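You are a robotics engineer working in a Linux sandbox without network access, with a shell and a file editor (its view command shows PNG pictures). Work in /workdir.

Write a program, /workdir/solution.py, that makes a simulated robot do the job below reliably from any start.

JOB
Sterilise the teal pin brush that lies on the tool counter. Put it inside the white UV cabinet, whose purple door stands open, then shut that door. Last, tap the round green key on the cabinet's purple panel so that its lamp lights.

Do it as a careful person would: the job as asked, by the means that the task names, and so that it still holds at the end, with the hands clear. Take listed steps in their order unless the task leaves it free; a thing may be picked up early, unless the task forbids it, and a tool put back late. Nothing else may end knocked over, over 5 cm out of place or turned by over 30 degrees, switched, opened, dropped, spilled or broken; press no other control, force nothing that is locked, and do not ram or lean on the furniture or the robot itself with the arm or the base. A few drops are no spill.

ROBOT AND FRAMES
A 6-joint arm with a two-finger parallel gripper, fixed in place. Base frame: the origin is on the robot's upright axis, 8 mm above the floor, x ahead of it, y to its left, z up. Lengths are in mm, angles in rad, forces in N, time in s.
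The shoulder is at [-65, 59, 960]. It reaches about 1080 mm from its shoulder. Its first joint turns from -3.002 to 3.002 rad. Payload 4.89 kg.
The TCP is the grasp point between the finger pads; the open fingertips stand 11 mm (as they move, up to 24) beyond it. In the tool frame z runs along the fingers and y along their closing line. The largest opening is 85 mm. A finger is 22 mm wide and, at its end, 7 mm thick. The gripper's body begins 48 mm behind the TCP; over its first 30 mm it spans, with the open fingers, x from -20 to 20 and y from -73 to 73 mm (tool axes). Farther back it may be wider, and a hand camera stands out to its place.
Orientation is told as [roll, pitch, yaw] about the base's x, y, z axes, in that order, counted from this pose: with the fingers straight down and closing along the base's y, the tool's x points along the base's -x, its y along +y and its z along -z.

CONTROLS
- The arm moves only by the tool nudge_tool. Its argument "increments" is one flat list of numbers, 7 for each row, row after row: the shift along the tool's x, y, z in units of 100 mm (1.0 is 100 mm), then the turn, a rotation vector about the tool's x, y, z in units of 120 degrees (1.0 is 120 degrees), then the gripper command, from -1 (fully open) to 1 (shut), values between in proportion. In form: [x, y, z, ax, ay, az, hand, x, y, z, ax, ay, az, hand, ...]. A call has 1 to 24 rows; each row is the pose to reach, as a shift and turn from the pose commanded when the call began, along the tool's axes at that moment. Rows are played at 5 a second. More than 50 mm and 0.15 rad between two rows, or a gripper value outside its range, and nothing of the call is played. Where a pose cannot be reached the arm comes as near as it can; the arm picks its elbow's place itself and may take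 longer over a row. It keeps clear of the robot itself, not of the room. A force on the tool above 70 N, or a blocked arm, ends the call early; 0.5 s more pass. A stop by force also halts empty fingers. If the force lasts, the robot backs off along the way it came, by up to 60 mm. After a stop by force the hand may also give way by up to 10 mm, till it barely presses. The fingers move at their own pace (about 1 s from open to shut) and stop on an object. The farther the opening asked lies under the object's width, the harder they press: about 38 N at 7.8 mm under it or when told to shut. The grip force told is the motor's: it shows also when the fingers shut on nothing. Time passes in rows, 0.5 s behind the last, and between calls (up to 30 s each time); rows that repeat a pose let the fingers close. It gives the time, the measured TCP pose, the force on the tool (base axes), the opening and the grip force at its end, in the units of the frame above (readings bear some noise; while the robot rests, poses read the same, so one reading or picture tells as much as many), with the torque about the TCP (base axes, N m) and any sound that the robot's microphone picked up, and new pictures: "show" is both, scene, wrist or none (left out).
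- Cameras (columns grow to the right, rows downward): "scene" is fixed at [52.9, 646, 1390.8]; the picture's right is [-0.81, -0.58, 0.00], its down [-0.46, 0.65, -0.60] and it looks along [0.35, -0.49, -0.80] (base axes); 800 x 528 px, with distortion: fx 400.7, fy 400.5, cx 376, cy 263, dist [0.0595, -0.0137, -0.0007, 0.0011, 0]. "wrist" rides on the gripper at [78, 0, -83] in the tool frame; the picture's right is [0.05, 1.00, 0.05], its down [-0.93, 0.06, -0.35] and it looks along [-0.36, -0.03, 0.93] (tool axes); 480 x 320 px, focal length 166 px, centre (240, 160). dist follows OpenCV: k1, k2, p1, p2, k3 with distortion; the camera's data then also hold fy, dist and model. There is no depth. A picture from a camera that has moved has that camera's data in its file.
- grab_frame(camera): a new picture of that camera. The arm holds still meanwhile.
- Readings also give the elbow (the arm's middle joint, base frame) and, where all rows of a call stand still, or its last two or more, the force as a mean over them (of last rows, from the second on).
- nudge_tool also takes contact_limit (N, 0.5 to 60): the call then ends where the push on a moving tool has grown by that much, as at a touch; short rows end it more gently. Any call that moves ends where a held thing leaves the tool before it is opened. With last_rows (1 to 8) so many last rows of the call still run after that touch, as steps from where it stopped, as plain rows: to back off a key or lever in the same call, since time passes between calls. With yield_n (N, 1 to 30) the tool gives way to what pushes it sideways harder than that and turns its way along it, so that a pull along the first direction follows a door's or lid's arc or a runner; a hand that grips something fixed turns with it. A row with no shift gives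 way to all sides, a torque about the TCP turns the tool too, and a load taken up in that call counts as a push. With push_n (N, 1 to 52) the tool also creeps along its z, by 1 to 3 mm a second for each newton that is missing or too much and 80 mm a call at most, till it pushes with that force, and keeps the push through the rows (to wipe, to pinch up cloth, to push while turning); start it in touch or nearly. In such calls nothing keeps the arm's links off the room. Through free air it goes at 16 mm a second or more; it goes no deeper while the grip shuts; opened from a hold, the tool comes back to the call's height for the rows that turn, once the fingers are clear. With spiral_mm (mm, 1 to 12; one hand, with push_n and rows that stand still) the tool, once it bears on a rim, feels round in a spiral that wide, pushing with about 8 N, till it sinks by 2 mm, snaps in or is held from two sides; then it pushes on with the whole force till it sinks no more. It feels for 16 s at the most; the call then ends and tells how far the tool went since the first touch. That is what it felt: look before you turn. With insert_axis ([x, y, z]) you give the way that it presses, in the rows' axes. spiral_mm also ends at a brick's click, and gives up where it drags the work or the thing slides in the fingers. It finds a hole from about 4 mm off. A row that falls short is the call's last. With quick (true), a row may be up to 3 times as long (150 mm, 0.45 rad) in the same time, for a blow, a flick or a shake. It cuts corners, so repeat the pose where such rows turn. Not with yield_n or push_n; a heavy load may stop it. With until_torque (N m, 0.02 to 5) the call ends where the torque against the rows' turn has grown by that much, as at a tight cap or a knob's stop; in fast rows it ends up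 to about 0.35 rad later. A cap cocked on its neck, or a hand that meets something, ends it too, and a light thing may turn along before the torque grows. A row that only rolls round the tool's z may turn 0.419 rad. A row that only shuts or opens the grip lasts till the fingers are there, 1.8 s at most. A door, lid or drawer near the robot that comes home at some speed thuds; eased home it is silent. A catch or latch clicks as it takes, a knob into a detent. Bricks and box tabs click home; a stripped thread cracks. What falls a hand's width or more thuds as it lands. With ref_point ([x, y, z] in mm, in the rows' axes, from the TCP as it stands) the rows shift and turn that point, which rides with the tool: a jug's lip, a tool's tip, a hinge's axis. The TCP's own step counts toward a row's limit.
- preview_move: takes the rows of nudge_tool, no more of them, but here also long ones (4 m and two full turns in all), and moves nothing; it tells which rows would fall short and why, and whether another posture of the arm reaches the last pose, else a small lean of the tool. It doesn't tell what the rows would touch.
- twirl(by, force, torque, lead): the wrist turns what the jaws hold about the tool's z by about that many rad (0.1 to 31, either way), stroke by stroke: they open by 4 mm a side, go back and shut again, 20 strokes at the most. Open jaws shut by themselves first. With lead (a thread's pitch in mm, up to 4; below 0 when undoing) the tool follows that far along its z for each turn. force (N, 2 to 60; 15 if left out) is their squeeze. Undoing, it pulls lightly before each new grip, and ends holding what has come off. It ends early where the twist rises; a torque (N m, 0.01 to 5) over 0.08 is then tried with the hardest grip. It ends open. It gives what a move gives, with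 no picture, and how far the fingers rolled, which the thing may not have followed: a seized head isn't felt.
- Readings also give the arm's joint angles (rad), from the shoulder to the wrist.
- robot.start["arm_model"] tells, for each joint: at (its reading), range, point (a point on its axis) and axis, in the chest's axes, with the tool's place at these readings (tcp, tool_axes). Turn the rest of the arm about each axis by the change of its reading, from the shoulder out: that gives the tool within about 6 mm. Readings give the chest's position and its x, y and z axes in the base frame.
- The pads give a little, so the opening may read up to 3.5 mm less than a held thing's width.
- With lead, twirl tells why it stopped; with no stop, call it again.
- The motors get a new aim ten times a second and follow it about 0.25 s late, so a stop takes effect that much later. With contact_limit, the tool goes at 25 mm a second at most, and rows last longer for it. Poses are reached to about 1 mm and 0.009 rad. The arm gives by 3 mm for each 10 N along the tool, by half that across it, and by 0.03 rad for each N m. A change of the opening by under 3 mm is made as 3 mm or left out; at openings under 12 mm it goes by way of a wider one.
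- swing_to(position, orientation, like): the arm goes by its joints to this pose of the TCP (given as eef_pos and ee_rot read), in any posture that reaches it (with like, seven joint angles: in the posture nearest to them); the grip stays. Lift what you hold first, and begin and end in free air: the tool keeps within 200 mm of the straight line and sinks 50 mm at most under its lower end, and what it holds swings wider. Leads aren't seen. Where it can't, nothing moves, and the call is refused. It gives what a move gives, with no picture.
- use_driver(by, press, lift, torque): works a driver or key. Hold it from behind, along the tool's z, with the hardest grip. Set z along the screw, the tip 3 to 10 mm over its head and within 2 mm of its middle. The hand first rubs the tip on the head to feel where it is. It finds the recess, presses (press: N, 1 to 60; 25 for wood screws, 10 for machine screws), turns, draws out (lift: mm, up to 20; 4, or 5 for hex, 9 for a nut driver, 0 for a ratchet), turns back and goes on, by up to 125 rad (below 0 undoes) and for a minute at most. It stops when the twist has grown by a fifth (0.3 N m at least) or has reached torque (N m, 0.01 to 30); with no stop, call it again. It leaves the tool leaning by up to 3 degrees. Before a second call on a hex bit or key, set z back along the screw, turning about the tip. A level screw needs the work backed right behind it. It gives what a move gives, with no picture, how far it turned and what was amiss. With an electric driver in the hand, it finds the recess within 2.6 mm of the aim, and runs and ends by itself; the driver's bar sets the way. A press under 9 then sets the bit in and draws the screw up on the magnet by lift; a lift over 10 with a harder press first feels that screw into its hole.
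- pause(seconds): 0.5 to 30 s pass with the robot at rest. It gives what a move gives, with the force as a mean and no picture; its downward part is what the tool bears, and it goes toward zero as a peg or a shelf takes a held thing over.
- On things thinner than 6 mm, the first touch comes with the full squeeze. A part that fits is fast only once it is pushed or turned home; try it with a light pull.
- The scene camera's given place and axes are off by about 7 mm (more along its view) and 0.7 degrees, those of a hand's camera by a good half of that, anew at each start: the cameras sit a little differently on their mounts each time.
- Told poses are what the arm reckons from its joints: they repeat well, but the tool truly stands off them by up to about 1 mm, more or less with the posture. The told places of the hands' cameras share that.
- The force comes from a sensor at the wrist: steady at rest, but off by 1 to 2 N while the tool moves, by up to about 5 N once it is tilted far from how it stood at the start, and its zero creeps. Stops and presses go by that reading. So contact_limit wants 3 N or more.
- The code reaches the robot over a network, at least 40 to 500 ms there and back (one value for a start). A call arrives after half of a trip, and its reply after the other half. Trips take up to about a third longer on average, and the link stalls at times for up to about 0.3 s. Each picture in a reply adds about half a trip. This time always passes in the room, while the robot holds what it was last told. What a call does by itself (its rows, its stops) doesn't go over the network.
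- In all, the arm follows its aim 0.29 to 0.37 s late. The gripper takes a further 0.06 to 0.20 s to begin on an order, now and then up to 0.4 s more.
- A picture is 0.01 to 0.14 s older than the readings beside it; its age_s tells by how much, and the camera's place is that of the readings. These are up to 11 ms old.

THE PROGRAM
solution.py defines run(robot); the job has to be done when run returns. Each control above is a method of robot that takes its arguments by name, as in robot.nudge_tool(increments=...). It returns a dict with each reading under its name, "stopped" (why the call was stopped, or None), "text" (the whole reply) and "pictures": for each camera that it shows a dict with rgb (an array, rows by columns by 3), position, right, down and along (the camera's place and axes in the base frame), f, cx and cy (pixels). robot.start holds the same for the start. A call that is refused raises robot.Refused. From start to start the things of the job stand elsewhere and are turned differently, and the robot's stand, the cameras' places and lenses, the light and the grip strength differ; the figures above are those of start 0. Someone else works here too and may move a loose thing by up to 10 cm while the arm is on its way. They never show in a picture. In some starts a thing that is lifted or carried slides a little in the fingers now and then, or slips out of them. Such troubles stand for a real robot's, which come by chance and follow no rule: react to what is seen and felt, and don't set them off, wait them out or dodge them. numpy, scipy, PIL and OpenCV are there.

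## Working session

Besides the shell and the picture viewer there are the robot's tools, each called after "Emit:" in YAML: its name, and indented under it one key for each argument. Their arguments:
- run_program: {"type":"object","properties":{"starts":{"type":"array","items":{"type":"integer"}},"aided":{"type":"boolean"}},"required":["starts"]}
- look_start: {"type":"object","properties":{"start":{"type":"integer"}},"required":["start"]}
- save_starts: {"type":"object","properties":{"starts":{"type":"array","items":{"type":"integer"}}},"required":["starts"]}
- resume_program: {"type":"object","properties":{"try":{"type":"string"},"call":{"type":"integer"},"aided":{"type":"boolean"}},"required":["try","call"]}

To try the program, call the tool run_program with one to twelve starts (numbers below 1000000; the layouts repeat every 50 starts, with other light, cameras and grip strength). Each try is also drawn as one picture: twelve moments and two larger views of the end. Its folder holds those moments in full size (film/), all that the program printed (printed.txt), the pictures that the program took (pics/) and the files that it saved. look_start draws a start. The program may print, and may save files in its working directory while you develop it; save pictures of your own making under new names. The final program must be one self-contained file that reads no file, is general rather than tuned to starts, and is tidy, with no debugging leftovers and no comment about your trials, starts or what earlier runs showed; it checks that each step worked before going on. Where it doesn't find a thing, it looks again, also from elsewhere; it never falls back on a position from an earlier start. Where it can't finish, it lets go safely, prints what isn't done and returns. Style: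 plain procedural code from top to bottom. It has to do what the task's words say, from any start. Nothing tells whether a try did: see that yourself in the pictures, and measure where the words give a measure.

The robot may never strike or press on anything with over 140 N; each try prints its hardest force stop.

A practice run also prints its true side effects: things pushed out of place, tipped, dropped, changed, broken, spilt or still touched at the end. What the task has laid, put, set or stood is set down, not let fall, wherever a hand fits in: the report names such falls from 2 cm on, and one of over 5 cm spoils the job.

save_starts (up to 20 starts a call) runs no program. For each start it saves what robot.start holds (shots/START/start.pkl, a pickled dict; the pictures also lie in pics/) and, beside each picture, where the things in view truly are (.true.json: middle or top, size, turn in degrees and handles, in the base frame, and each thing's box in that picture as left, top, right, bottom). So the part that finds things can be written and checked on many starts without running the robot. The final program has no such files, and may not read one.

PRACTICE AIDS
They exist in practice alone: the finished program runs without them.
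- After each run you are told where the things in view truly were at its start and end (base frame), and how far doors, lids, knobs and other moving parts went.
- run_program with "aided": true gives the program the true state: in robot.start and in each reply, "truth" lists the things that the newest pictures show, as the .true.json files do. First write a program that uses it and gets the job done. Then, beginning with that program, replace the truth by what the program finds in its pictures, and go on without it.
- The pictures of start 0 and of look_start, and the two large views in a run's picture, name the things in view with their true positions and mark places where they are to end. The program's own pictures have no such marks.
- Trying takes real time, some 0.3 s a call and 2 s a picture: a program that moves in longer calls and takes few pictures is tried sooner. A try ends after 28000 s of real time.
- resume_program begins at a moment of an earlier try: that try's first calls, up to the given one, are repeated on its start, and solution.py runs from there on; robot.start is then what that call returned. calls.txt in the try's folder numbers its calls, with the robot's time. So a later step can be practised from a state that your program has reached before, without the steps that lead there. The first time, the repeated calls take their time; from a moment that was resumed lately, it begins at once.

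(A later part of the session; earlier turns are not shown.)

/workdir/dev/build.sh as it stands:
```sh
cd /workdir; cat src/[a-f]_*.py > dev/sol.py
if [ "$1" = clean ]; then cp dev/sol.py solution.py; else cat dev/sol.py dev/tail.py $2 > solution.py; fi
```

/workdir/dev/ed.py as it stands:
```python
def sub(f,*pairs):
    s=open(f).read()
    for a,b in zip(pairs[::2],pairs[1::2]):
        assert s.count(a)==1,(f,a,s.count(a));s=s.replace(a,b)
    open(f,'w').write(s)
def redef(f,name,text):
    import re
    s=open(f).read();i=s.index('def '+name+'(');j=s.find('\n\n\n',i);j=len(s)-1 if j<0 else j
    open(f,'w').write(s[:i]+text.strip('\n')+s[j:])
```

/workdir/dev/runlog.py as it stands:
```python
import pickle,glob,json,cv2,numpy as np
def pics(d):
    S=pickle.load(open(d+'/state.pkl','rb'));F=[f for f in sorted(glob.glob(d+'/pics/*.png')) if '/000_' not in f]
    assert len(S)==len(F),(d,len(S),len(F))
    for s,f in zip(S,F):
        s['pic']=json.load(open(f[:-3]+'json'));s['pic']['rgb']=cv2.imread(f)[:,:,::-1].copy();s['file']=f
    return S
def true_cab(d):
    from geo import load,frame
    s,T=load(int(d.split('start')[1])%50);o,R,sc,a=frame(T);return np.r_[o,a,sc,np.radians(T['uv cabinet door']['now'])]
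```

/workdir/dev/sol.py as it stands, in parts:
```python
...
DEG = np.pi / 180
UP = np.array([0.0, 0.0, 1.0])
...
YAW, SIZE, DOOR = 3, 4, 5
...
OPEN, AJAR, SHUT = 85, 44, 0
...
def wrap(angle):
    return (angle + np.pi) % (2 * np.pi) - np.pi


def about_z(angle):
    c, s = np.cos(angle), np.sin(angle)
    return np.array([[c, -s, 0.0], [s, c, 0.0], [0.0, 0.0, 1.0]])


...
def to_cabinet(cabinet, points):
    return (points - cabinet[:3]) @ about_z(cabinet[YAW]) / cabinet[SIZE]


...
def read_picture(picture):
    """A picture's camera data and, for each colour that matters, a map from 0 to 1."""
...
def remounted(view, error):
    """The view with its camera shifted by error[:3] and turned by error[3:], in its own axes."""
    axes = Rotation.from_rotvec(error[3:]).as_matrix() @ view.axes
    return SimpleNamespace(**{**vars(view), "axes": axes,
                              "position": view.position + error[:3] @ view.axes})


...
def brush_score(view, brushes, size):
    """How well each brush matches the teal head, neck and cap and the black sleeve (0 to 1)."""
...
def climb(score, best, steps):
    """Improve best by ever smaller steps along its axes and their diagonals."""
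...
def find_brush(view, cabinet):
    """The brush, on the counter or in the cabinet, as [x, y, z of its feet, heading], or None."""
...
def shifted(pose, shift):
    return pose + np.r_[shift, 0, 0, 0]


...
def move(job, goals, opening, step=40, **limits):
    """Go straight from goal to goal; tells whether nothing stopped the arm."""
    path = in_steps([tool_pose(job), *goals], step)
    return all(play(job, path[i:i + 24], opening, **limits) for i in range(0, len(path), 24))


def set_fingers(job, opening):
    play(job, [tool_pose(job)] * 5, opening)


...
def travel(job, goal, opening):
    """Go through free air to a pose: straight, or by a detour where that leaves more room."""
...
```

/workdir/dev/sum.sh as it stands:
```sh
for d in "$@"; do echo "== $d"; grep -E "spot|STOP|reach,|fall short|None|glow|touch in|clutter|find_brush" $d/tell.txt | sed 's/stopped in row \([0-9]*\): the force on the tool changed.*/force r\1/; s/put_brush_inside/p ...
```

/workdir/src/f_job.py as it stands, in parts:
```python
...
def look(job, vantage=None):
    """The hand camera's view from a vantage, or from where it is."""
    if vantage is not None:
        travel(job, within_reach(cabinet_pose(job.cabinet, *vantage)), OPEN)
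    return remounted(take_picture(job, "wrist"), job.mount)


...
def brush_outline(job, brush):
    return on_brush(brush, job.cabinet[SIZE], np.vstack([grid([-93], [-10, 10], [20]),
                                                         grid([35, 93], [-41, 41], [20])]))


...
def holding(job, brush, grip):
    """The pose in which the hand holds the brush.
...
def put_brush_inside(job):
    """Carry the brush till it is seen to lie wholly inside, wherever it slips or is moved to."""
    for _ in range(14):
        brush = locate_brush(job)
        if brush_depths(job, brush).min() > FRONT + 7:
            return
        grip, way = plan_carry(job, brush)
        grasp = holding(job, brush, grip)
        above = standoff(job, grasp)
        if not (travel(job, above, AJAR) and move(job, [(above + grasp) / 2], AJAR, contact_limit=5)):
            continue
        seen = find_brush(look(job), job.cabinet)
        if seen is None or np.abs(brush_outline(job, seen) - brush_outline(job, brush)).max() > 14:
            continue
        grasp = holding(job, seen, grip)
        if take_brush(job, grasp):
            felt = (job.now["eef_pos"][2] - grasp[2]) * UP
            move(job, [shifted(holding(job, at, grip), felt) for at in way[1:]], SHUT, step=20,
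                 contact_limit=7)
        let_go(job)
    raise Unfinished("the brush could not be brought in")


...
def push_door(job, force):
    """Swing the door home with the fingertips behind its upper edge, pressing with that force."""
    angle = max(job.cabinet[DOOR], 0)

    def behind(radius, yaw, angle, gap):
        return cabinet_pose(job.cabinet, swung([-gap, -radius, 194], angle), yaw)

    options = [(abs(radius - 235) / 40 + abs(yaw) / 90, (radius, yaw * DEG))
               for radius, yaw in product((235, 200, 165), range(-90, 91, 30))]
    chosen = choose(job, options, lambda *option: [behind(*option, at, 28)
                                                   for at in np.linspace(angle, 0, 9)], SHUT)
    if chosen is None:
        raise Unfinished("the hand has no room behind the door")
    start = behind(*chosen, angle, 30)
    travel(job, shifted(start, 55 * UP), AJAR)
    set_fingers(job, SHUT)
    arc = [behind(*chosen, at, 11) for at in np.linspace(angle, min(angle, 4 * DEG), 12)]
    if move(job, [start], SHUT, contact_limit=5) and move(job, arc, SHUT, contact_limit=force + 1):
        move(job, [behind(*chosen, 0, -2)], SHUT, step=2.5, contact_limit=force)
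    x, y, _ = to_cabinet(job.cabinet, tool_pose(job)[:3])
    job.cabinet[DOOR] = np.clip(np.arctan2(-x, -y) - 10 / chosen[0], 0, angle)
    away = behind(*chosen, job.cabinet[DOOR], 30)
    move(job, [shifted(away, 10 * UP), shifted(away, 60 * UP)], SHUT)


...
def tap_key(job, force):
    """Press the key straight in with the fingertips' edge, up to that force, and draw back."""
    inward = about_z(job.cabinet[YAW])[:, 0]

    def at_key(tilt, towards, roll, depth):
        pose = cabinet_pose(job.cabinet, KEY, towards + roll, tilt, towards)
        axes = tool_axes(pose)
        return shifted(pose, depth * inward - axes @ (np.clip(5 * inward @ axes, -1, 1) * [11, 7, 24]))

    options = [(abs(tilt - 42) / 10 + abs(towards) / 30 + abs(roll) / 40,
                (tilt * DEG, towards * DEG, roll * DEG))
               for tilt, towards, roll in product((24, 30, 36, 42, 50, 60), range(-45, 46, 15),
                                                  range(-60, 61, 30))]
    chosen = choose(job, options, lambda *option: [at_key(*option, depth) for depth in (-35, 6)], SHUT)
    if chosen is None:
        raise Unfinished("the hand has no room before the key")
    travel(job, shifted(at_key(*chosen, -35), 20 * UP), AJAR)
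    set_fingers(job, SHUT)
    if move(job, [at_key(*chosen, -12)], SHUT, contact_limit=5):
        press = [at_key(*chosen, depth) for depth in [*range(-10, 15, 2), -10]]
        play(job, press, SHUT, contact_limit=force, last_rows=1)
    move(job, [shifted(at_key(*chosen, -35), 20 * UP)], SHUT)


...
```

```bash
cd /workdir && cat > dev/t10.py <<'EOF'
import sys,time
from sol import *
from runlog import *
np.set_printoptions(precision=1,suppress=True)
for d in sys.argv[1:]:
    try: S=pics(d)
    except Exception as e: print(d,e);continue
    last=None
    for s in S:
        if s['cabinet'] is None: continue
        v=None
        if s['who'].startswith(('overlook','locate_brush')):
            v=remounted(read_picture(s['pic']),s['mount']);prev=v
        elif s['who'].startswith('put_brush_inside'):
            c=s['cabinet'];b=find_brush(prev,c)
            v=remounted(read_picture(s['pic']),s['mount'])
            g=find_brush(v,c)
            sc=lambda x: brush_score(v,x,c[SIZE])
            l=climb(sc,b,[1.5,1.5,1,.6*DEG])
            rel=lambda x: None if x is None else np.r_[(x[:3]-b[:3])@about_z(b[3]),wrap(x[3]-b[3])/DEG]
            print(d[5:],s['n'],to_cabinet(c,b[:3]),'at %.2f'%sc(b),'local %.2f'%sc(l),rel(l),'global',None if g is None else '%.2f'%sc(g),rel(g))
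EOF
python3 dev/t10.py runs/007_* runs/009_* runs/012_*
```

```text
007_start0 19 [-119.2 -120.9   -4.4] at 0.82 local 0.88 [ 4.7  1.8 -4.2 -0.9] global 0.86 [-2.9  1.6  0.  -0.5]
007_start12 19 [-158.4 -239.4   -4.4] at 0.89 local 0.93 [ 0.6 -0.4 -3.6  1.1] global 0.92 [-0.6 -0.6  0.   1. ]
007_start12 26 [-178.6 -315.2   -4.4] at 0.90 local 0.92 [ 1.9  0.1 -3.5  0.9] global 0.90 [-0.3  0.6  0.   0.5]
007_start12 39 [-129.5 -103.6   -4.4] at 0.85 local 0.89 [ 3.4  1.8 -2.6  0.4] global 0.87 [-2.7  1.7  0.  -0.5]
007_start2 19 [-136.2 -168.5   -4.4] at 0.70 local 0.83 [ 0.8 -5.  -4.8  0. ] global 0.81 [-1.5 -4.7  0.   0. ]
007_start2 32 [-124.  -153.2   -4.4] at 0.87 local 0.89 [ 3.7  0.6 -2.2 -0.7] global 0.87 [ 0.2  0.8  0.  -0.5]
007_start29 19 [-147.2 -103.3   -4.4] at 0.97 local 0.98 [ 3.9 -0.5 -6.2 -1.4] global 0.97 [ 0.4  0.5  0.  -1. ]
007_start29 31 [-121.2 -152.8   -4.4] at 0.83 local 0.85 [-0.8  0.3 -2.5 -0.6] global 0.84 [-2.8 -0.3  0.   0. ]
009_start11 21 [-150.5 -189.2   -4.4] at 0.92 local 0.93 [ 2.4  0.  -3.4  0.8] global 0.93 [-0.7 -0.3  0.   0.5]
009_start11 33 [ -84.1 -201.5   -4.4] at 0.90 local 0.91 [-0.7 -0.6 -1.5  1.2] global 0.91 [-1.2 -0.6  0.   1. ]
009_start11 47 [-122.5 -152.9   -4.4] at 0.87 local 0.88 [ 3.8  1.1 -1.5 -0.4] global 0.88 [ 0.8  0.9  0.  -0.5]
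009_start15 24 [-128.5 -103.7   -4.4] at 0.84 local 0.88 [ 1.7 -0.1 -6.   1.2] global 0.85 [-1.4  0.2  0.   0.5]
009_start15 33 [-183.4 -158.6   -4.4] at 0.89 local 0.94 [ 1.5  0.4 -6.9  0.8] global 0.91 [-2.4  0.3  0.   0. ]
009_start15 48 [-119.1 -153.2   -4.4] at 0.83 local 0.87 [ 2.2  1.2 -2.4 -0.3] global 0.85 [-3.3  1.5  0.  -0.5]
009_start27 22 [-167.9 -316.9   -4.4] at 0.83 local 0.88 [-3.7  0.4 -5.5  0.4] global 0.85 [-0.6  0.9  0.   0. ]
009_start27 36 [-122.7 -151.7   -4.4] at 0.86 local 0.89 [ 0.1  0.1 -2.2 -0.5] global 0.88 [-0.9  0.1  0.  -0.5]
009_start27 50 [-121.3 -154.4   -4.4] at 0.85 local 0.88 [ 5.   1.5 -3.5 -0.4] global 0.86 [-2.   1.4  0.  -0.5]
009_start29 21 [-147.6 -102.7   -4.4] at 0.92 local 0.98 [ 1.7  0.  -7.5 -1.7] global 0.95 [-1.9  0.1  0.  -1. ]
009_start29 33 [-95.3 -91.7  -4.4] at 0.91 local 0.97 [ 1.9  0.4 -7.5 -1.3] global 0.94 [-1.6  0.9  0.  -0.5]
009_start29 47 [-120.  -130.7   -4.4] at 0.86 local 0.91 [ 4.5  1.6 -3.6  0.4] global 0.89 [-2.8  1.6  0.   0.5]
012_start14 23 [-191.4 -190.6   -4.4] at 0.92 local 0.94 [ 3.5 -0.1 -3.   1.3] global 0.93 [ 1.2 -0.5  0.   1. ]
012_start14 38 [-120.4 -151.8   -4.4] at 0.77 local 0.81 [ 5.1  0.   0.4 -0.4] global 0.81 [ 5.9 -0.3  0.  -0.5]
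012_start161 23 [-150.7 -189.9   -4.4] at 0.91 local 0.93 [ 4.2 -0.8 -5.8  0. ] global 0.91 [0.2 0.  0.  0.5]
012_start161 38 [-120.  -153.8   -4.4] at 0.78 local 0.83 [-2.5  1.5  0.8 -0.2] global 0.82 [ 2.7  1.7  0.  -0. ]
012_start179 22 [-147.4 -103.7   -4.4] at -0.01 local 0.02 [ 0.8  9.   4.9 -3.3] global 0.67 [ 81.1 -30.2   0.   -3.5]
012_start179 29 [-106.3 -190.    -4.4] at 0.96 local 0.97 [ 3.7 -0.3 -3.4 -0.4] global 0.96 [ 0.7 -0.4  0.   0. ]
012_start179 44 [-120.3 -128.5   -4.4] at 0.80 local 0.86 [ 0.6 -0.4  1.6  0.2] global 0.84 [ 6.  -0.8  0.   0. ]
012_start179 61 [ -48.9 -139.9   -1.7] at 0.69 local 0.77 [-8.  -2.6  1.4 -1.1] global 0.51 [-96.9  -0.7  -2.8 178.5]
012_start179 70 [ -48.8 -140.6   -1.7] at 0.69 local 0.77 [-8.2 -2.4  2.2 -1.2] global 0.51 [-96.9   0.3  -2.8 178.5]
012_start179 79 [ -49.  -141.    -1.7] at 0.69 local 0.77 [-4.8 -1.7  1.  -0.5] global 0.66 [13.8 -0.9  1.   0. ]
012_start179 96 [ 109.3 -169.3    5.8] at 0.69 local 0.71 [ 3.6 -0.  -0.2  0.6] global 0.71 [ 2.9 -0.2  0.   0.5]
012_start66 23 [-134.7 -246.    -4.4] at -0.00 local 0.00 [ 6.  -2.3 -5.5 -1.4] global 0.77 [-71.3  58.3   0.    0.5]
012_start66 30 [-130.3 -161.7   -4.4] at 0.85 local 0.88 [ 0.5  0.3 -3.5 -0.9] global 0.88 [-1.6  0.2  0.  -1. ]
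012_start66 45 [-120.6 -152.9   -4.4] at 0.81 local 0.82 [-2.1  1.1  1.5  0.1] global 0.81 [ 0.2  0.2  0.  -0.5]
012_start85 26 [-211.  -166.6   -4.4] at 0.86 local 0.92 [ 2.3 -3.2 -4.  -0.1] global 0.90 [-0.5 -2.8  0.  -0. ]
012_start85 42 [-130.3 -153.8   -4.4] at 0.73 local 0.79 [-1.7  2.2 -0.8 -0.1] global 0.79 [-3.3  4.2  0.   1.5]
```

```bash
cd /workdir && python3 - <<'EOF'
import sys; sys.path.insert(0,'dev')
from ed import *
sub('src/f_job.py',
'''        seen = find_brush(look(job), job.cabinet)
        if seen is None or np.abs(brush_outline(job, seen) - brush_outline(job, brush)).max() > 14:
            continue
        grasp = holding(job, seen, grip)
''','''        if brush_score(look(job), brush, job.cabinet[SIZE]) < 0.5:
            continue  # it no longer lies there
''',
'[*range(-10, 15, 2), -10]','[*np.arange(-9, 18, 1.5), -10]')
EOF
sh dev/build.sh; grep -n "tap_key" runs/012_*/tell.txt runs/009_*/tell.txt | cut -c1-260
```

```text
runs/012_start14/tell.txt:93:68 t134 tap_key>travel [ -57.5 -352.    87. ] miss 2 F4 w 44.5 
runs/012_start14/tell.txt:94:69 t136 tap_key>set_fingers [ -57.3 -352.    86.7] miss 0 F4 w 0.0 
runs/012_start14/tell.txt:95:70 t138 light_lamp>tap_key [ -33.2 -351.8   67.7] miss 1 F4 w 0.0 
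runs/012_start14/tell.txt:96:71 t142 light_lamp>tap_key [ -39.5 -351.3   66.7] miss 8 F4 w 0.0  a touch in row 11; it went on from row 14 heard: click
runs/012_start14/tell.txt:97:72 t143 light_lamp>tap_key [ -56.4 -351.5   87. ] miss 0 F3 w 0.0 
runs/012_start161/tell.txt:90:66 t123 tap_key>travel [ -59.6 -352.1   92.3] miss 3 F2 w 43.7 
runs/012_start161/tell.txt:91:67 t126 tap_key>set_fingers [ -59.8 -352.1   92.2] miss 0 F2 w 0.0 
runs/012_start161/tell.txt:92:68 t128 light_lamp>tap_key [ -36.  -350.8   67.8] miss 1 F2 w 0.0 
runs/012_start161/tell.txt:93:69 t131 light_lamp>tap_key [ -44.7 -350.8   69.4] miss 10 F1 w 0.0  a touch in row 11; it went on from row 14 heard: click
runs/012_start161/tell.txt:94:70 t132 light_lamp>tap_key [ -61.1 -351.8   89.2] miss 1 F2 w 0.0 
runs/012_start179/tell.txt:181:126 t193 tap_key>travel [ -56.8 -353.2   88.6] miss 2 F4 w 44.7 
runs/012_start179/tell.txt:182:127 t195 tap_key>set_fingers [ -56.8 -352.4   88.4] miss 1 F3 w 0.0 
runs/012_start179/tell.txt:183:128 t197 light_lamp>tap_key [ -32.2 -353.1   68.5] miss 0 F4 w 0.0 
runs/012_start179/tell.txt:184:129 t202 light_lamp>tap_key [ -30.2 -352.7   68.7] miss 0 F3 w 0.0  heard: click
runs/012_start179/tell.txt:185:130 t202 light_lamp>tap_key [ -55.5 -353.2   88. ] miss 1 F4 w 0.0 
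runs/012_start66/tell.txt:102:73 t158 tap_key>travel [ -54.7 -352.5   87. ] miss 1 F2 w 44.4 
runs/012_start66/tell.txt:103:74 t161 tap_key>set_fingers [ -54.9 -352.1   86.7] miss 1 F2 w 0.0 
runs/012_start66/tell.txt:104:75 t163 light_lamp>tap_key [ -32.  -351.7   67.3] miss 0 F2 w 0.0 
runs/012_start66/tell.txt:105:76 t167 light_lamp>tap_key [ -37.4 -352.1   67.2] miss 8 F2 w 0.0  a touch in row 11; it went on from row 14 heard: click
runs/012_start66/tell.txt:106:77 t168 light_lamp>tap_key [ -54.2 -351.5   86.7] miss 0 F2 w 0.0 
runs/012_start85/tell.txt:97:70 t138 tap_key>travel [ -55.7 -350.8   86.9] miss 1 F0 w 44.0 
runs/012_start85/tell.txt:98:71 t140 tap_key>set_fingers [ -55.8 -350.9   86.8] miss 0 F0 w 0.0 
runs/012_start85/tell.txt:99:72 t142 light_lamp>tap_key [ -32.3 -351.3   66.7] miss 1 F0 w 0.0 
runs/012_start85/tell.txt:100:73 t146 light_lamp>tap_key [ -37.7 -351.3   67.9] miss 7 F1 w 0.0  a touch in row 12; it went on from row 14 heard: click
runs/012_start85/tell.txt:101:74 t147 light_lamp>tap_key [ -55.2 -351.6   87.7] miss 1 F0 w 0.0 
runs/009_start11/tell.txt:103:75 t139 tap_key>travel [ -61.7 -350.8   90.2] miss 1 F2 w 44.1 
runs/009_start11/tell.txt:104:76 t142 tap_key>set_fingers [ -61.7 -350.7   90.1] miss 0 F2 w 0.0 
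runs/009_start11/tell.txt:105:77 t144 light_lamp>tap_key [ -36.1 -351.7   68.5] miss 0 F3 w 0.0 
runs/009_start11/tell.txt:106:78 t147 light_lamp>tap_key [ -43.1 -351.4   67.9] miss 8 F3 w 0.0  a touch in row 11; it went on from row 14 heard: click
runs/009_start11/tell.txt:107:79 t148 light_lamp>tap_key [ -61.2 -351.7   90.5] miss 1 F3 w 0.0 
runs/009_start15/tell.txt:106:76 t157 tap_key>travel [ -61.5 -351.    91.1] miss 1 F3 w 43.9 
runs/009_start15/tell.txt:107:77 t159 tap_key>set_fingers [ -61.2 -351.1   91. ] miss 0 F3 w 0.0 
runs/009_start15/tell.txt:108:78 t162 light_lamp>tap_key [ -36.6 -351.    68.5] miss 1 F2 w 0.0 
runs/009_start15/tell.txt:109:79 t165 light_lamp>tap_key [ -45.3 -351.8   69.2] miss 9 F3 w 0.0  a touch in row 11; it went on from row 14 heard: click
runs/009_start15/tell.txt:110:80 t166 light_lamp>tap_key [ -63.  -351.5   90.6] miss 1 F3 w 0.0 
runs/009_start27/tell.txt:106:78 t164 tap_key>travel [ -63.7 -350.3   91.5] miss 1 F3 w 44.0 
runs/009_start27/tell.txt:107:79 t166 tap_key>set_fingers [ -63.8 -350.2   91.1] miss 0 F3 w 0.0 
runs/009_start27/tell.txt:108:80 t168 light_lamp>tap_key [ -37.1 -351.5   68.5] miss 0 F2 w 0.0 
runs/009_start27/tell.txt:109:81 t172 light_lamp>tap_key [ -43.8 -350.6   69.1] miss 8 F4 w 0.0  a touch in row 12; it went on from row 14 heard: click
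runs/009_start27/tell.txt:110:82 t174 light_lamp>tap_key [ -63.3 -352.    91.6] miss 1 F3 w 0.0 
runs/009_start29/tell.txt:106:76 t165 tap_key>travel [ -57.7 -353.5   89.5] miss 2 F1 w 44.0 
runs/009_start29/tell.txt:107:77 t167 tap_key>set_fingers [ -57.8 -353.5   89.4] miss 0 F1 w 0.0 
runs/009_start29/tell.txt:108:78 t170 light_lamp>tap_key [ -32.6 -352.7   68.7] miss 0 F0 w 0.0 
runs/009_start29/tell.txt:109:79 t174 light_lamp>tap_key [ -38.1 -352.4   69.2] miss 7 F1 w 0.0  a touch in row 12; it went on from row 14 heard: click
runs/009_start29/tell.txt:110:80 t175 light_lamp>tap_key [ -55.9 -353.3   88.1] miss 1 F1 w 0.0 
```

```bash
cd /workdir && python3 - <<'EOF'
import sys; sys.path.insert(0,'dev')
from ed import *
sub('src/f_job.py',
'[*np.arange(-9, 18, 1.5), -10]','[*np.arange(-9, 20, 1.5), -10]',
'''    travel(job, shifted(start, 55 * UP), AJAR)
    set_fingers(job, SHUT)
''','''    if not travel(job, shifted(start, 55 * UP), AJAR):
        return
    set_fingers(job, SHUT)
''',
'''    travel(job, shifted(at_key(*chosen, -35), 20 * UP), AJAR)
    set_fingers(job, SHUT)
''','''    before = shifted(at_key(*chosen, -35), 20 * UP)
    if not travel(job, before, AJAR):
        return
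    set_fingers(job, SHUT)
''',
'''    move(job, [shifted(at_key(*chosen, -35), 20 * UP)], SHUT)
''','''    move(job, [before], SHUT)
''')
EOF
sh dev/build.sh
```

```text
(no output)
```

Emit:
run_program:
  starts: [79,50,54,30,31,32,62,13,18,73,59,64]

```text
start 79: the program ran to its end; ended at 160 s after 80 calls; force stops 0; side effects: none; picture: runs/013_start79/film.png
truly, at the start (base frame, mm): pin brush middle [230.0, -471.0, 935.0], turned -91.0 degrees; uv cabinet door middle [312.0, -382.0, 1023.0], turned to 98.6 degrees (shut 0.0, open 105.0); uv cabinet start button middle [159.0, -761.0, 981.0], slid to -0.0 (shut 0.0, open 4.0); neutral shampoo bottle middle [-20.0, -606.0, 1023.0], turned 156.0 degrees
truly, at the end (base frame, mm): uv cabinet door middle [298.0, -620.0, 1023.0], turned to 0.0 degrees (shut 0.0, open 105.0); uv cabinet start button middle [159.0, -761.0, 981.0], slid to -0.0 (shut 0.0, open 4.0); neutral shampoo bottle middle [-20.0, -606.0, 1023.0], turned 156.0 degrees; uv cabinet middle [360.0, -745.0, 1023.0], turned -136.0 degrees
truly, parts that move: uv cabinet door turns from 0 (shut) to 105 (open) degrees: 98.6 at the start, -0 to 98.6 on the way, 0 at the end; uv cabinet start button slides from 0 (shut) to 4 (open) mm: -0 at the start, -0 to -0 on the way, -0 at the end; ultrasonic bath button slides from 0 (shut) to 4 (open) mm: -0 at the start, -0 to -0 on the way, -0 at the end
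Done: the brush is inside, the door is shut and the lamp is lit.

start 50: the program ran to its end; ended at 120 s after 64 calls; force stops 0; side effects: none; picture: runs/013_start50/film.png
truly, at the start (base frame, mm): pin brush middle [462.0, 458.0, 827.0], turned -9.0 degrees; uv cabinet top [687.0, 448.0, 822.0], turned -85.0 degrees; uv cabinet door middle [421.0, 594.0, 908.0], turned to 105.0 degrees (shut 0.0, open 105.0); uv cabinet start button middle [598.0, 257.0, 869.0], slid to -0.0 (shut 0.0, open 4.0); coarse comb middle [418.0, 601.0, 815.0], turned 93.0 degrees; uv cabinet middle [701.0, 407.0, 906.0], turned -85.0 degrees
truly, at the end (base frame, mm): uv cabinet door middle [578.0, 435.0, 906.0], turned to 0.0 degrees (shut 0.0, open 105.0); uv cabinet start button middle [598.0, 257.0, 868.0], slid to -0.0 (shut 0.0, open 4.0); uv cabinet middle [701.0, 407.0, 905.0], turned -85.0 degrees; coarse comb middle [418.0, 601.0, 815.0], turned 93.0 degrees; oat shampoo bottle middle [468.0, 737.0, 905.0], turned -40.0 degrees
truly, parts that move: uv cabinet door turns from 0 (shut) to 105 (open) degrees: 105 at the start, -0 to 105 on the way, 0 at the end; uv cabinet start button slides from 0 (shut) to 4 (open) mm: -0 at the start, -0 to -0 on the way, -0 at the end; ultrasonic bath button slides from 0 (shut) to 4 (open) mm: -0 at the start, -0 to -0 on the way, -0 at the end; bowl cupboard door turns from 0 (shut) to 105 (open) degrees: 0 at the start, 0 to 0 on the way, 0 at the end
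Done: the brush is inside, the door is shut and the lamp is lit.

start 54: the program ran to its end; ended at 161 s after 84 calls; force stops 0; side effects: none; picture: runs/013_start54/film.png
truly, at the start (base frame, mm): pin brush middle [689.0, 26.0, 951.0], turned 88.0 degrees; uv cabinet top [771.0, 338.0, 944.0], turned -39.0 degrees; uv cabinet door middle [463.0, 212.0, 1040.0], turned to 93.5 degrees (shut 0.0, open 105.0); uv cabinet start button middle [856.0, 115.0, 997.0], slid to -0.0 (shut 0.0, open 4.0); shine spray bottle middle [419.0, 359.0, 1029.0], turned -148.0 degrees; ultrasonic bath button middle [451.0, 448.0, 991.0], slid to -0.0 (shut 0.0, open 4.0); coarse comb middle [344.0, 308.0, 937.0], turned 94.0 degrees; face comb middle [220.0, 345.0, 937.0], turned 177.0 degrees; water beaker middle [185.0, 574.0, 1001.0], turned 148.0 degrees; ultrasonic bath middle [439.0, 567.0, 1013.0], turned -39.0 degrees; towel warmer button middle [72.0, 703.0, 997.0], slid to -0.0 (shut 0.0, open 4.0)
truly, at the end (base frame, mm): uv cabinet door middle [696.0, 238.0, 1040.0], turned to 0.0 degrees (shut 0.0, open 105.0); uv cabinet start button middle [856.0, 115.0, 997.0], slid to -0.0 (shut 0.0, open 4.0); uv cabinet middle [815.0, 317.0, 1040.0], turned -39.0 degrees
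truly, parts that move: uv cabinet door turns from 0 (shut) to 105 (open) degrees: 93.5 at the start, -0 to 93.5 on the way, 0 at the end; uv cabinet start button slides from 0 (shut) to 4 (open) mm: -0 at the start, -0 to -0 on the way, -0 at the end; ultrasonic bath button slides from 0 (shut) to 4 (open) mm: -0 at the start, -0 to -0 on the way, -0 at the end; towel warmer button slides from 0 (shut) to 4 (open) mm: -0 at the start, -0 to -0 on the way, -0 at the end
Done: the brush is inside, the door is shut and the lamp is lit.

start 30: the program ran to its end; ended at 120 s after 57 calls; force stops 0; side effects: none; picture: runs/013_start30/film.png
truly, at the start (base frame, mm): pin brush middle [570.0, 40.0, 917.0], turned -82.0 degrees; uv cabinet top [771.0, -195.0, 911.0], turned -138.0 degrees; uv cabinet door middle [725.0, 136.0, 1006.0], turned to 105.0 degrees (shut 0.0, open 105.0); uv cabinet start button middle [544.0, -242.0, 963.0], slid to -0.0 (shut 0.0, open 4.0); uv cabinet middle [744.0, -234.0, 1004.0], turned -138.0 degrees
truly, at the end (base frame, mm): uv cabinet door middle [688.0, -108.0, 1004.0], turned to 0.0 degrees (shut 0.0, open 105.0); uv cabinet start button middle [544.0, -241.0, 962.0], slid to -0.0 (shut 0.0, open 4.0); uv cabinet middle [744.0, -234.0, 1003.0], turned -138.0 degrees
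truly, parts that move: uv cabinet door turns from 0 (shut) to 105 (open) degrees: 105 at the start, -0 to 105 on the way, 0 at the end; uv cabinet start button slides from 0 (shut) to 4 (open) mm: -0 at the start, -0 to -0 on the way, -0 at the end; ultrasonic bath button slides from 0 (shut) to 4 (open) mm: -0 at the start, -0 to -0 on the way, -0 at the end; bowl cupboard door turns from 0 (shut) to 105 (open) degrees: 0 at the start, 0 to 0 on the way, 0 at the end
Done: the brush is inside, the door is shut and the lamp is lit.

start 31: the program ran to its end; ended at 130 s after 72 calls; force stops 0; side effects: none; picture: runs/013_start31/film.png
truly, at the start (base frame, mm): pin brush middle [629.0, -18.0, 843.0], turned -34.0 degrees; uv cabinet top [821.0, -171.0, 837.0], turned -130.0 degrees; uv cabinet door middle [717.0, 110.0, 923.0], turned to 95.6 degrees (shut 0.0, open 105.0); uv cabinet start button middle [619.0, -244.0, 885.0], slid to -0.0 (shut 0.0, open 4.0); coarse comb middle [817.0, 210.0, 831.0], turned 104.0 degrees; flea collar box middle [903.0, 235.0, 880.0], turned 135.0 degrees; ultrasonic bath button middle [925.0, 112.0, 879.0], slid to -0.0 (shut 0.0, open 4.0); face comb middle [873.0, 386.0, 831.0], turned 69.0 degrees
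truly, at the end (base frame, mm): uv cabinet door middle [733.0, -102.0, 923.0], turned to 0.0 degrees (shut 0.0, open 105.0); uv cabinet start button middle [619.0, -244.0, 885.0], slid to -0.0 (shut 0.0, open 4.0); uv cabinet middle [801.0, -210.0, 923.0], turned -130.0 degrees
truly, parts that move: uv cabinet door turns from 0 (shut) to 105 (open) degrees: 95.6 at the start, 0 to 95.6 on the way, 0 at the end; uv cabinet start button slides from 0 (shut) to 4 (open) mm: -0 at the start, -0 to -0 on the way, -0 at the end; ultrasonic bath button slides from 0 (shut) to 4 (open) mm: -0 at the start, -0 to -0 on the way, -0 at the end; bowl cupboard door turns from 0 (shut) to 105 (open) degrees: 0 at the start, 0 to 0 on the way, 0 at the end
Done: the brush is inside, the door is shut and the lamp is lit.

start 32: the program ran to its end; ended at 109 s after 57 calls; force stops 0; side effects: none; picture: runs/013_start32/film.png
truly, at the start (base frame, mm): pin brush middle [513.0, 373.0, 857.0], turned 36.0 degrees; uv cabinet top [770.0, 349.0, 851.0], turned -87.0 degrees; uv cabinet door middle [500.0, 512.0, 940.0], turned to 105.0 degrees (shut 0.0, open 105.0); uv cabinet start button middle [669.0, 156.0, 900.0], slid to -0.0 (shut 0.0, open 4.0); coarse comb middle [495.0, 528.0, 844.0], turned 60.0 degrees; ultrasonic bath button middle [651.0, 634.0, 894.0], slid to -0.0 (shut 0.0, open 4.0)
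truly, at the end (base frame, mm): uv cabinet door middle [656.0, 340.0, 938.0], turned to 0.0 degrees (shut 0.0, open 105.0); uv cabinet start button middle [668.0, 156.0, 899.0], slid to -0.0 (shut 0.0, open 4.0); uv cabinet middle [781.0, 306.0, 938.0], turned -87.0 degrees; coarse comb middle [495.0, 527.0, 844.0], turned 61.0 degrees
truly, parts that move: uv cabinet door turns from 0 (shut) to 105 (open) degrees: 105 at the start, -0 to 105 on the way, 0 at the end; uv cabinet start button slides from 0 (shut) to 4 (open) mm: -0 at the start, -0 to -0 on the way, -0 at the end; ultrasonic bath button slides from 0 (shut) to 4 (open) mm: -0 at the start, -0 to -0 on the way, -0 at the end; bowl cupboard door turns from 0 (shut) to 105 (open) degrees: 0 at the start, 0 to 0 on the way, 0 at the end
Done: the brush is inside, the door is shut and the lamp is lit.

start 62: the program ran to its end; ended at 158 s after 71 calls; force stops 0; side effects: none; picture: runs/013_start62/film.png
truly, at the start (base frame, mm): pin brush middle [382.0, -240.0, 860.0], turned 21.0 degrees; uv cabinet top [624.0, -379.0, 855.0], turned -137.0 degrees; uv cabinet door middle [576.0, -70.0, 943.0], turned to 105.0 degrees (shut 0.0, open 105.0); uv cabinet start button middle [412.0, -425.0, 902.0], slid to -0.0 (shut 0.0, open 4.0); uv cabinet middle [599.0, -415.0, 942.0], turned -137.0 degrees; coarse comb middle [599.0, -55.0, 848.0], turned 52.0 degrees; ultrasonic bath button middle [765.0, -108.0, 897.0], slid to -0.0 (shut 0.0, open 4.0); detangling conditioner bottle middle [717.0, 38.0, 950.0], turned 146.0 degrees
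truly, at the end (base frame, mm): uv cabinet door middle [544.0, -298.0, 941.0], turned to 0.0 degrees (shut 0.0, open 105.0); uv cabinet start button middle [412.0, -425.0, 902.0], slid to -0.0 (shut 0.0, open 4.0); uv cabinet middle [599.0, -415.0, 941.0], turned -137.0 degrees; coarse comb middle [599.0, -55.0, 848.0], turned 52.0 degrees
truly, parts that move: uv cabinet door turns from 0 (shut) to 105 (open) degrees: 105 at the start, -0 to 105 on the way, 0 at the end; uv cabinet start button slides from 0 (shut) to 4 (open) mm: -0 at the start, -0 to -0 on the way, -0 at the end; ultrasonic bath button slides from 0 (shut) to 4 (open) mm: -0 at the start, -0 to -0 on the way, -0 at the end; bowl cupboard door turns from 0 (shut) to 105 (open) degrees: 0 at the start, 0 to 0 on the way, 0 at the end
Done: the brush is inside, the door is shut and the lamp is lit.

start 13: the program ran to its end; ended at 165 s after 88 calls; force stops 0; side effects: none; picture: runs/013_start13/film.png
truly, at the start (base frame, mm): pin brush middle [687.0, -110.0, 861.0], turned 62.0 degrees; uv cabinet top [798.0, -262.0, 856.0], turned -137.0 degrees; uv cabinet door middle [748.0, 51.0, 945.0], turned to 105.0 degrees (shut 0.0, open 105.0); uv cabinet start button middle [584.0, -309.0, 905.0], slid to -0.0 (shut 0.0, open 4.0); uv cabinet middle [772.0, -299.0, 943.0], turned -137.0 degrees; coarse comb middle [768.0, 88.0, 849.0], turned 29.0 degrees
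truly, at the end (base frame, mm): uv cabinet door middle [723.0, -187.0, 943.0], turned to 0.0 degrees (shut 0.0, open 105.0); uv cabinet start button middle [593.0, -320.0, 904.0], slid to -0.0 (shut 0.0, open 4.0); uv cabinet middle [781.0, -304.0, 943.0], turned -136.0 degrees; coarse comb middle [768.0, 88.0, 849.0], turned 29.0 degrees
truly, parts that move: uv cabinet door turns from 0 (shut) to 105 (open) degrees: 105 at the start, -0 to 105 on the way, 0 at the end; uv cabinet start button slides from 0 (shut) to 4 (open) mm: -0 at the start, -0 to -0 on the way, -0 at the end; ultrasonic bath button slides from 0 (shut) to 4 (open) mm: -0 at the start, -0 to -0 on the way, -0 at the end; bowl cupboard door turns from 0 (shut) to 105 (open) degrees: 0 at the start, 0 to 0 on the way, 0 at the end
Done: the brush is inside, the door is shut and the lamp is lit.

start 18: the program ran to its end; ended at 137 s after 71 calls; force stops 0; side effects: none; picture: runs/013_start18/film.png
truly, at the start (base frame, mm): pin brush middle [580.0, 475.0, 870.0], turned 169.0 degrees; uv cabinet top [505.0, 680.0, 864.0], turned -1.0 degrees; uv cabinet door middle [340.0, 416.0, 953.0], turned to 98.5 degrees (shut 0.0, open 105.0); uv cabinet start button middle [693.0, 565.0, 913.0], slid to -0.0 (shut 0.0, open 4.0); distilled water bottle middle [145.0, 479.0, 996.0], turned 89.0 degrees; ultrasonic bath button middle [212.0, 579.0, 907.0], slid to -0.0 (shut 0.0, open 4.0); coarse comb middle [223.0, 349.0, 857.0], turned 166.0 degrees; ultrasonic bath middle [135.0, 659.0, 928.0], turned -1.0 degrees; face comb middle [10.0, 358.0, 857.0], turned 159.0 degrees; water beaker middle [-88.0, 501.0, 915.0], turned 143.0 degrees
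truly, at the end (base frame, mm): uv cabinet door middle [507.0, 565.0, 953.0], turned to 0.0 degrees (shut 0.0, open 105.0); uv cabinet start button middle [693.0, 565.0, 913.0], slid to -0.0 (shut 0.0, open 4.0); uv cabinet middle [549.0, 689.0, 952.0], turned -1.0 degrees
truly, parts that move: uv cabinet door turns from 0 (shut) to 105 (open) degrees: 98.5 at the start, -0 to 98.5 on the way, 0 at the end; uv cabinet start button slides from 0 (shut) to 4 (open) mm: -0 at the start, -0 to -0 on the way, -0 at the end; ultrasonic bath button slides from 0 (shut) to 4 (open) mm: -0 at the start, -0 to -0 on the way, -0 at the end; bowl cupboard door turns from 0 (shut) to 105 (open) degrees: 0 at the start, 0 to 0 on the way, 0 at the end
Done: the brush is inside, the door is shut and the lamp is lit.

start 73: the program ran to its end; ended at 147 s after 73 calls; force stops 0; side effects: none; picture: runs/013_start73/film.png
truly, at the start (base frame, mm): pin brush middle [431.0, -583.0, 826.0], turned 160.0 degrees; uv cabinet top [669.0, -459.0, 821.0], turned -90.0 degrees; uv cabinet door middle [418.0, -289.0, 906.0], turned to 105.0 degrees (shut 0.0, open 105.0); uv cabinet start button middle [563.0, -640.0, 868.0], slid to -0.0 (shut 0.0, open 4.0); ultrasonic bath button middle [568.0, -180.0, 862.0], slid to -0.0 (shut 0.0, open 4.0); ultrasonic bath middle [643.0, -106.0, 881.0], turned -90.0 degrees; coarse comb middle [379.0, -241.0, 814.0], turned 54.0 degrees; biscuit box middle [446.0, -35.0, 890.0], turned -115.0 degrees; ultrasonic bath plug middle [880.0, -208.0, 932.0], turned -90.0 degrees; uv cabinet middle [679.0, -500.0, 905.0], turned -90.0 degrees; ultrasonic bath cord middle [826.0, -193.0, 835.0]; face comb middle [348.0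, 21.0, 814.0], turned 77.0 degrees; water beaker middle [446.0, 106.0, 871.0], turned 92.0 degrees
truly, at the end (base frame, mm): uv cabinet door middle [559.0, -462.0, 905.0], turned to 0.0 degrees (shut 0.0, open 105.0); uv cabinet start button middle [563.0, -640.0, 867.0], slid to -0.0 (shut 0.0, open 4.0); uv cabinet middle [678.0, -500.0, 904.0], turned -90.0 degrees; coarse comb middle [379.0, -241.0, 814.0], turned 54.0 degrees
truly, parts that move: uv cabinet door turns from 0 (shut) to 105 (open) degrees: 105 at the start, -0 to 105 on the way, 0 at the end; uv cabinet start button slides from 0 (shut) to 4 (open) mm: -0 at the start, -0 to -0 on the way, -0 at the end; ultrasonic bath button slides from 0 (shut) to 4 (open) mm: -0 at the start, -0 to -0 on the way, -0 at the end; bowl cupboard door turns from 0 (shut) to 105 (open) degrees: 0 at the start, 0 to 0 on the way, 0 at the end
Done: the brush is inside, the door is shut and the lamp is lit.

start 59: the program ran to its end; ended at 275 s after 117 calls; force stops 0; side effects: none; picture: runs/013_start59/film.png
truly, at the start (base frame, mm): pin brush middle [230.0, 588.0, 853.0], turned -50.0 degrees; uv cabinet top [191.0, 783.0, 847.0], turned 6.0 degrees; uv cabinet door middle [75.0, 508.0, 934.0], turned to 93.1 degrees (shut 0.0, open 105.0); uv cabinet start button middle [387.0, 694.0, 895.0], slid to -0.0 (shut 0.0, open 4.0); uv cabinet middle [232.0, 797.0, 933.0], turned 6.0 degrees
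truly, at the end (base frame, mm): uv cabinet door middle [205.0, 680.0, 934.0], turned to 0.0 degrees (shut 0.0, open 105.0); uv cabinet start button middle [386.0, 702.0, 895.0], slid to -0.0 (shut 0.0, open 4.0); uv cabinet middle [231.0, 805.0, 933.0], turned 6.0 degrees
truly, parts that move: uv cabinet door turns from 0 (shut) to 105 (open) degrees: 93.1 at the start, 0 to 93.1 on the way, 0 at the end; uv cabinet start button slides from 0 (shut) to 4 (open) mm: -0 at the start, -0 to -0 on the way, -0 at the end; ultrasonic bath button slides from 0 (shut) to 4 (open) mm: -0 at the start, -0 to -0 on the way, -0 at the end; bowl cupboard door turns from 0 (shut) to 105 (open) degrees: 0 at the start, 0 to 0 on the way, 0 at the end
Done: the brush is inside, the door is shut and the lamp is lit.

start 64: the program ran to its end; ended at 145 s after 80 calls; force stops 0; side effects: none; picture: runs/013_start64/film.png
truly, at the start (base frame, mm): pin brush middle [194.0, -500.0, 923.0], turned -67.0 degrees; uv cabinet top [247.0, -817.0, 916.0], turned -177.0 degrees; uv cabinet door middle [405.0, -528.0, 1010.0], turned to 99.1 degrees (shut 0.0, open 105.0); uv cabinet start button middle [41.0, -709.0, 968.0], slid to -0.0 (shut 0.0, open 4.0)
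truly, at the end (base frame, mm): uv cabinet door middle [237.0, -696.0, 1010.0], turned to 0.0 degrees (shut 0.0, open 105.0); uv cabinet start button middle [41.0, -709.0, 968.0], slid to -0.0 (shut 0.0, open 4.0); uv cabinet middle [201.0, -830.0, 1009.0], turned -177.0 degrees
truly, parts that move: uv cabinet door turns from 0 (shut) to 105 (open) degrees: 99.1 at the start, -0 to 99.1 on the way, 0 at the end; uv cabinet start button slides from 0 (shut) to 4 (open) mm: -0 at the start, -0 to -0 on the way, -0 at the end; ultrasonic bath button slides from 0 (shut) to 4 (open) mm: -0 at the start, -0 to -0 on the way, -0 at the end
Done: the brush is inside, the door is shut and the lamp is lit.
```

```bash
cd /workdir && sh dev/sum.sh runs/013_start13 runs/013_start59 runs/013_start54; grep -v "PIC\|preview" runs/013_start13/tell.txt | tail -32 | cut -c1-220
```

```text
== runs/013_start13
spot [ 850.4 -146.7 792.7] yaw -48.0 door 110.0|spot [836.2 -97.4 819. ] yaw -48.0 door 110.0|spot [833.2 -93.3 834.5] yaw -48.0 door 105.0|find_clutter 0 right 0|find_clutter 14 right 0|br [ -73.4 -127.6 -4.4] h 109 score 0.91|24 t34 pbi>take_brush [ -67.1 -144.8 19.5] miss 10 F0 w 43.9 STOP force r7|28 t47 pbi>let_go [-139.9 -151.5 23.7] miss 28 F1 w 20.0 STOP force r6|br [-121.4 -153.2 -4.4] h 1 score 0.92|39 t62 pbi>take_brush [-187.6 -154.3 20.8] miss 11 F4 w 44.4 STOP force r6|42 t75 pbi [ 0.4 -150.9 46.7] miss 55 F7 w 18.9 STOP force r17|43 t76 pbi>let_go [ 0.2 -150.9 46.8] miss 35 F3 w 18.9 STOP force r3|br [ 57.4 -151.8 4.2] h 1 score 0.97|br [ 54.7 -151.1 4.1] h 1 score 0.91|56 t96 pbi>take_brush [ -11.4 -152.1 21.1] miss 3 F3 w 43.7 STOP force r8|60 t104 pbi>let_go [ 57. -152.7 33.7] miss 35 F3 w 20.5 STOP force r3|br [ 126.9 -154.3 5.8] h -0 score 0.76|br [ 128.5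 -153.7 5.8] h -0 score 0.79|74 t144 shut_door>push_door [ -10.8 -234.5 193.3] miss 12 F1 w 0.0 STOP force r9|door_glow 31.241173|door_glow 90.57156|
== runs/013_start59
spot [ 76.5 758.8 813.7] yaw 96.0 door 100.0|spot [ 62. 668.7 802.1] yaw 96.0 door 100.0|spot [ 63.4 670.1 814.8] yaw 96.0 door 100.0|find_clutter 12 right 0|find_clutter 8 right 0|br [ -88.5 -173.3 -4.4] h -147 score 0.82|21 t40 pbi [ -72.6 -164.2 106.5] miss 37 F1 w 44.3 STOP force r1|br [ -88.8 -173.2 -4.4] h -146 score 0.83|28 t56 pbi [ -73.9 -162.5 101.6] miss 33 F1 w 43.9 STOP force r1|br [ -89.2 -173.8 -4.4] h -146 score 0.83|35 t72 pbi [ -72.6 -163.5 100.2] miss 31 F2 w 43.9 STOP force r2|br [ -90.6 -174.6 -4.4] h -146 score 0.83|42 t89 pbi [ -76. -164.7 95.6] miss 27 F1 w 44.6 STOP force r1|br [ -91.9 -175.4 -4.4] h -146 score 0.82|48 t104 pbi [ -76.3 -165.8 95.9] miss 27 F0 w 44.6 STOP force r1|br [ -92.1 -175.5 -4.4] h -146 score 0.82|54 t119 pbi [ -77.4 -165.8 92.3] miss 24 F1 w 44.6 STOP force r1|br [ -92.4 -176. -4.4] h -146 score 0.82|60 t134 pbi [ -77.6 -166.3 91.3] miss 23 F1 w 44.6 STOP force r1|br [ -92.9 -176.4 -4.4] h -145 score 0.82|69 t155 pbi>take_brush [ -78. -166.3 21.3] miss 11 F1 w 44.6 STOP force r6|74 t170 pbi>let_go [-138.7 -152. 26.3] miss 29 F1 w 19.4 STOP force r5|br [-122.7 -154.7 -4.4] h 0 score 0.90|85 t190 pbi>take_brush [-188.7 -155.4 22.9] miss 13 F2 w 43.9 STOP force r6|89 t207 pbi>let_go [ 56.7 -151.3 37.5] miss 30 F3 w 20.2 STOP force r5|br [ 127. -152.3 5.8] h 1 score 0.57|br [ 129. -152.6 5.8] h 0 score 0.73|103 t251 shut_door>push_door [ -9.1 -234.3 193.6] miss 10 F0 w 0.0 STOP heard: click force r10|door_glow 32.887245|114 t271 light_lamp>tap_key [ -44.4 -350.5 68.2] miss 10 F3 w 0.0 a touch in row 16; it went on from row 21 heard: click|door_glow 100.677315|
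== runs/013_start54
spot [545.5 268. 970.2] yaw 52.0 door 100.0|spot [578.4 311.2 961.8] yaw 52.0 door 100.0|spot [580. 315.6 963.4] yaw 52.0 door 100.0|find_clutter 36 right 0|find_clutter 44 right 0|br [-157.9 -277.9 -4.4] h 36 score 0.88|24 t34 pbi>take_brush [-210.9 -317.4 20.3] miss 13 F2 w 44.5 STOP force r6|27 t42 pbi [-204.7 -250.7 48. ] miss 261 F1 w 0.0 STOP stopped in row 6: the held thing left the tool; the commanded pose is now the measured one|br [-151.7 -231.6 -4.4] h 20 score 0.89|38 t58 pbi>take_brush [-214.3 -254.4 20.1] miss 12 F1 w 44.5 STOP force r6|41 t64 pbi [-211.6 -243.1 47.7] miss 295 F1 w 0.0 STOP stopped in row 3: the held thing left the tool; the commanded pose is now the measured one|br [-154.9 -227.8 -4.4] h 16 score 0.89|52 t80 pbi>take_brush [-218.8 -246.2 20.2] miss 13 F1 w 43.9 STOP force r6|56 t102 pbi>let_go [ 57. -151.3 35. ] miss 28 F3 w 22.0 STOP force r6|br [ 125.5 -151. 5.8] h 2 score 0.63|br [ 125.9 -152. 5.8] h 0 score 0.75|70 t141 shut_door>push_door [ -8.2 -234.2 194.7] miss 11 F1 w 0.0 STOP heard: click force r10|door_glow 26.968157|81 t157 light_lamp>tap_key [ -43.1 -351.4 68. ] miss 13 F1 w 0.0 a touch in row 14; it went on from row 21 heard: click|door_glow 87.8619|
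57 t97 put_brush_inside>take_brush [ -11.2 -152.    25.4] miss 0 F3 w 43.7 
58 t99 take_brush>set_fingers [ -11.2 -152.    25.5] miss 0 F3 w 20.5 
59 t103 put_brush_inside [  57.  -152.7   33.7] miss 1 F3 w 20.5 
60 t104 put_brush_inside>let_go [  57.  -152.7   33.7] miss 35 F3 w 20.5 STOP stopped in row 3: the force on the tool changed by as much as was asked; the commanded pose now lies on the ro
61 t106 let_go>set_fingers [  57.9 -152.6   33.6] miss 1 F3 w 43.9 
62 t108 put_brush_inside>let_go [ -75.6 -151.9  117.6] miss 0 F3 w 43.9 
63 t110 look>travel [-131.8 -220.1  345. ] miss 2 F1 w 85.1 
    fit_cabinet ('[823.3 -75.9 849.1] yaw -46.9 size 0.955 door 104.8', '[ 0. -0.  0.][ 0. -0. -0.]') 0.1s
    find_brush [ 126.9 -154.3    5.8] h -0 score 0.76 0.1s
65 t113 look>travel [ -68.7 -150.7  129.5] miss 1 F2 w 85.1 
    find_brush [ 128.5 -153.7    5.8] h -0 score 0.79 0.0s
67 t115 look>travel [-131.9 -219.   345. ] miss 2 F1 w 85.1 
    fit_cabinet ('[823.6 -75.8 849.1] yaw -46.9 size 0.955 door 104.9', '[ 0.  0. -0.][0. 0. 0.]') 0.1s
    choose [235, 0.0] room 12 0.0s
70 t119 push_door>travel [-218.1   89.1  252. ] miss 1 F0 w 44.4 
71 t121 push_door>set_fingers [-217.7   88.3  252. ] miss 1 F1 w 0.0 
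72 t124 shut_door>push_door [-219.3   89.6  194.1] miss 0 F1 w 0.0 
73 t142 shut_door>push_door [ -27.4 -232.5  193.5] miss 1 F0 w 0.0  heard: click
74 t144 shut_door>push_door [ -10.8 -234.5  193.3] miss 12 F1 w 0.0 STOP stopped in row 9: the force on the tool changed by as much as was asked; the commanded pose now lies on the ro
75 t146 shut_door>push_door [ -30.6 -233.9  257.6] miss 1 F1 w 0.0 
76 t147 look>travel [-130.2 -220.1  345.1] miss 0 F1 w 85.1 
    fit_cabinet ('[824.4 -75.8 849.1] yaw -47.1 size 0.955 door 0.5', '[ 0. -0.  0.][ 0. -0. -0.]') 0.1s
78 t148 look>travel [-129.9 -219.8  345. ] miss 0 F1 w 85.1 
    door_glow 31.241173 0.0s
    choose [0.73, 0.26, 0.0] room 24 0.0s
82 t151 tap_key>travel [ -59.1 -349.7   87.8] miss 2 F3 w 43.9 
83 t154 tap_key>set_fingers [ -59.1 -349.6   87.8] miss 0 F3 w 0.0 
84 t156 light_lamp>tap_key [ -35.5 -351.2   68.4] miss 0 F3 w 0.0 
85 t161 light_lamp>tap_key [ -32.9 -352.    68. ] miss 1 F3 w 0.0  heard: click
86 t162 light_lamp>tap_key [ -59.2 -351.    89.5] miss 1 F3 w 0.0 
87 t165 look>travel [-129.7 -220.4  345.1] miss 0 F1 w 85.1 
    door_glow 90.57156 0.0s
```

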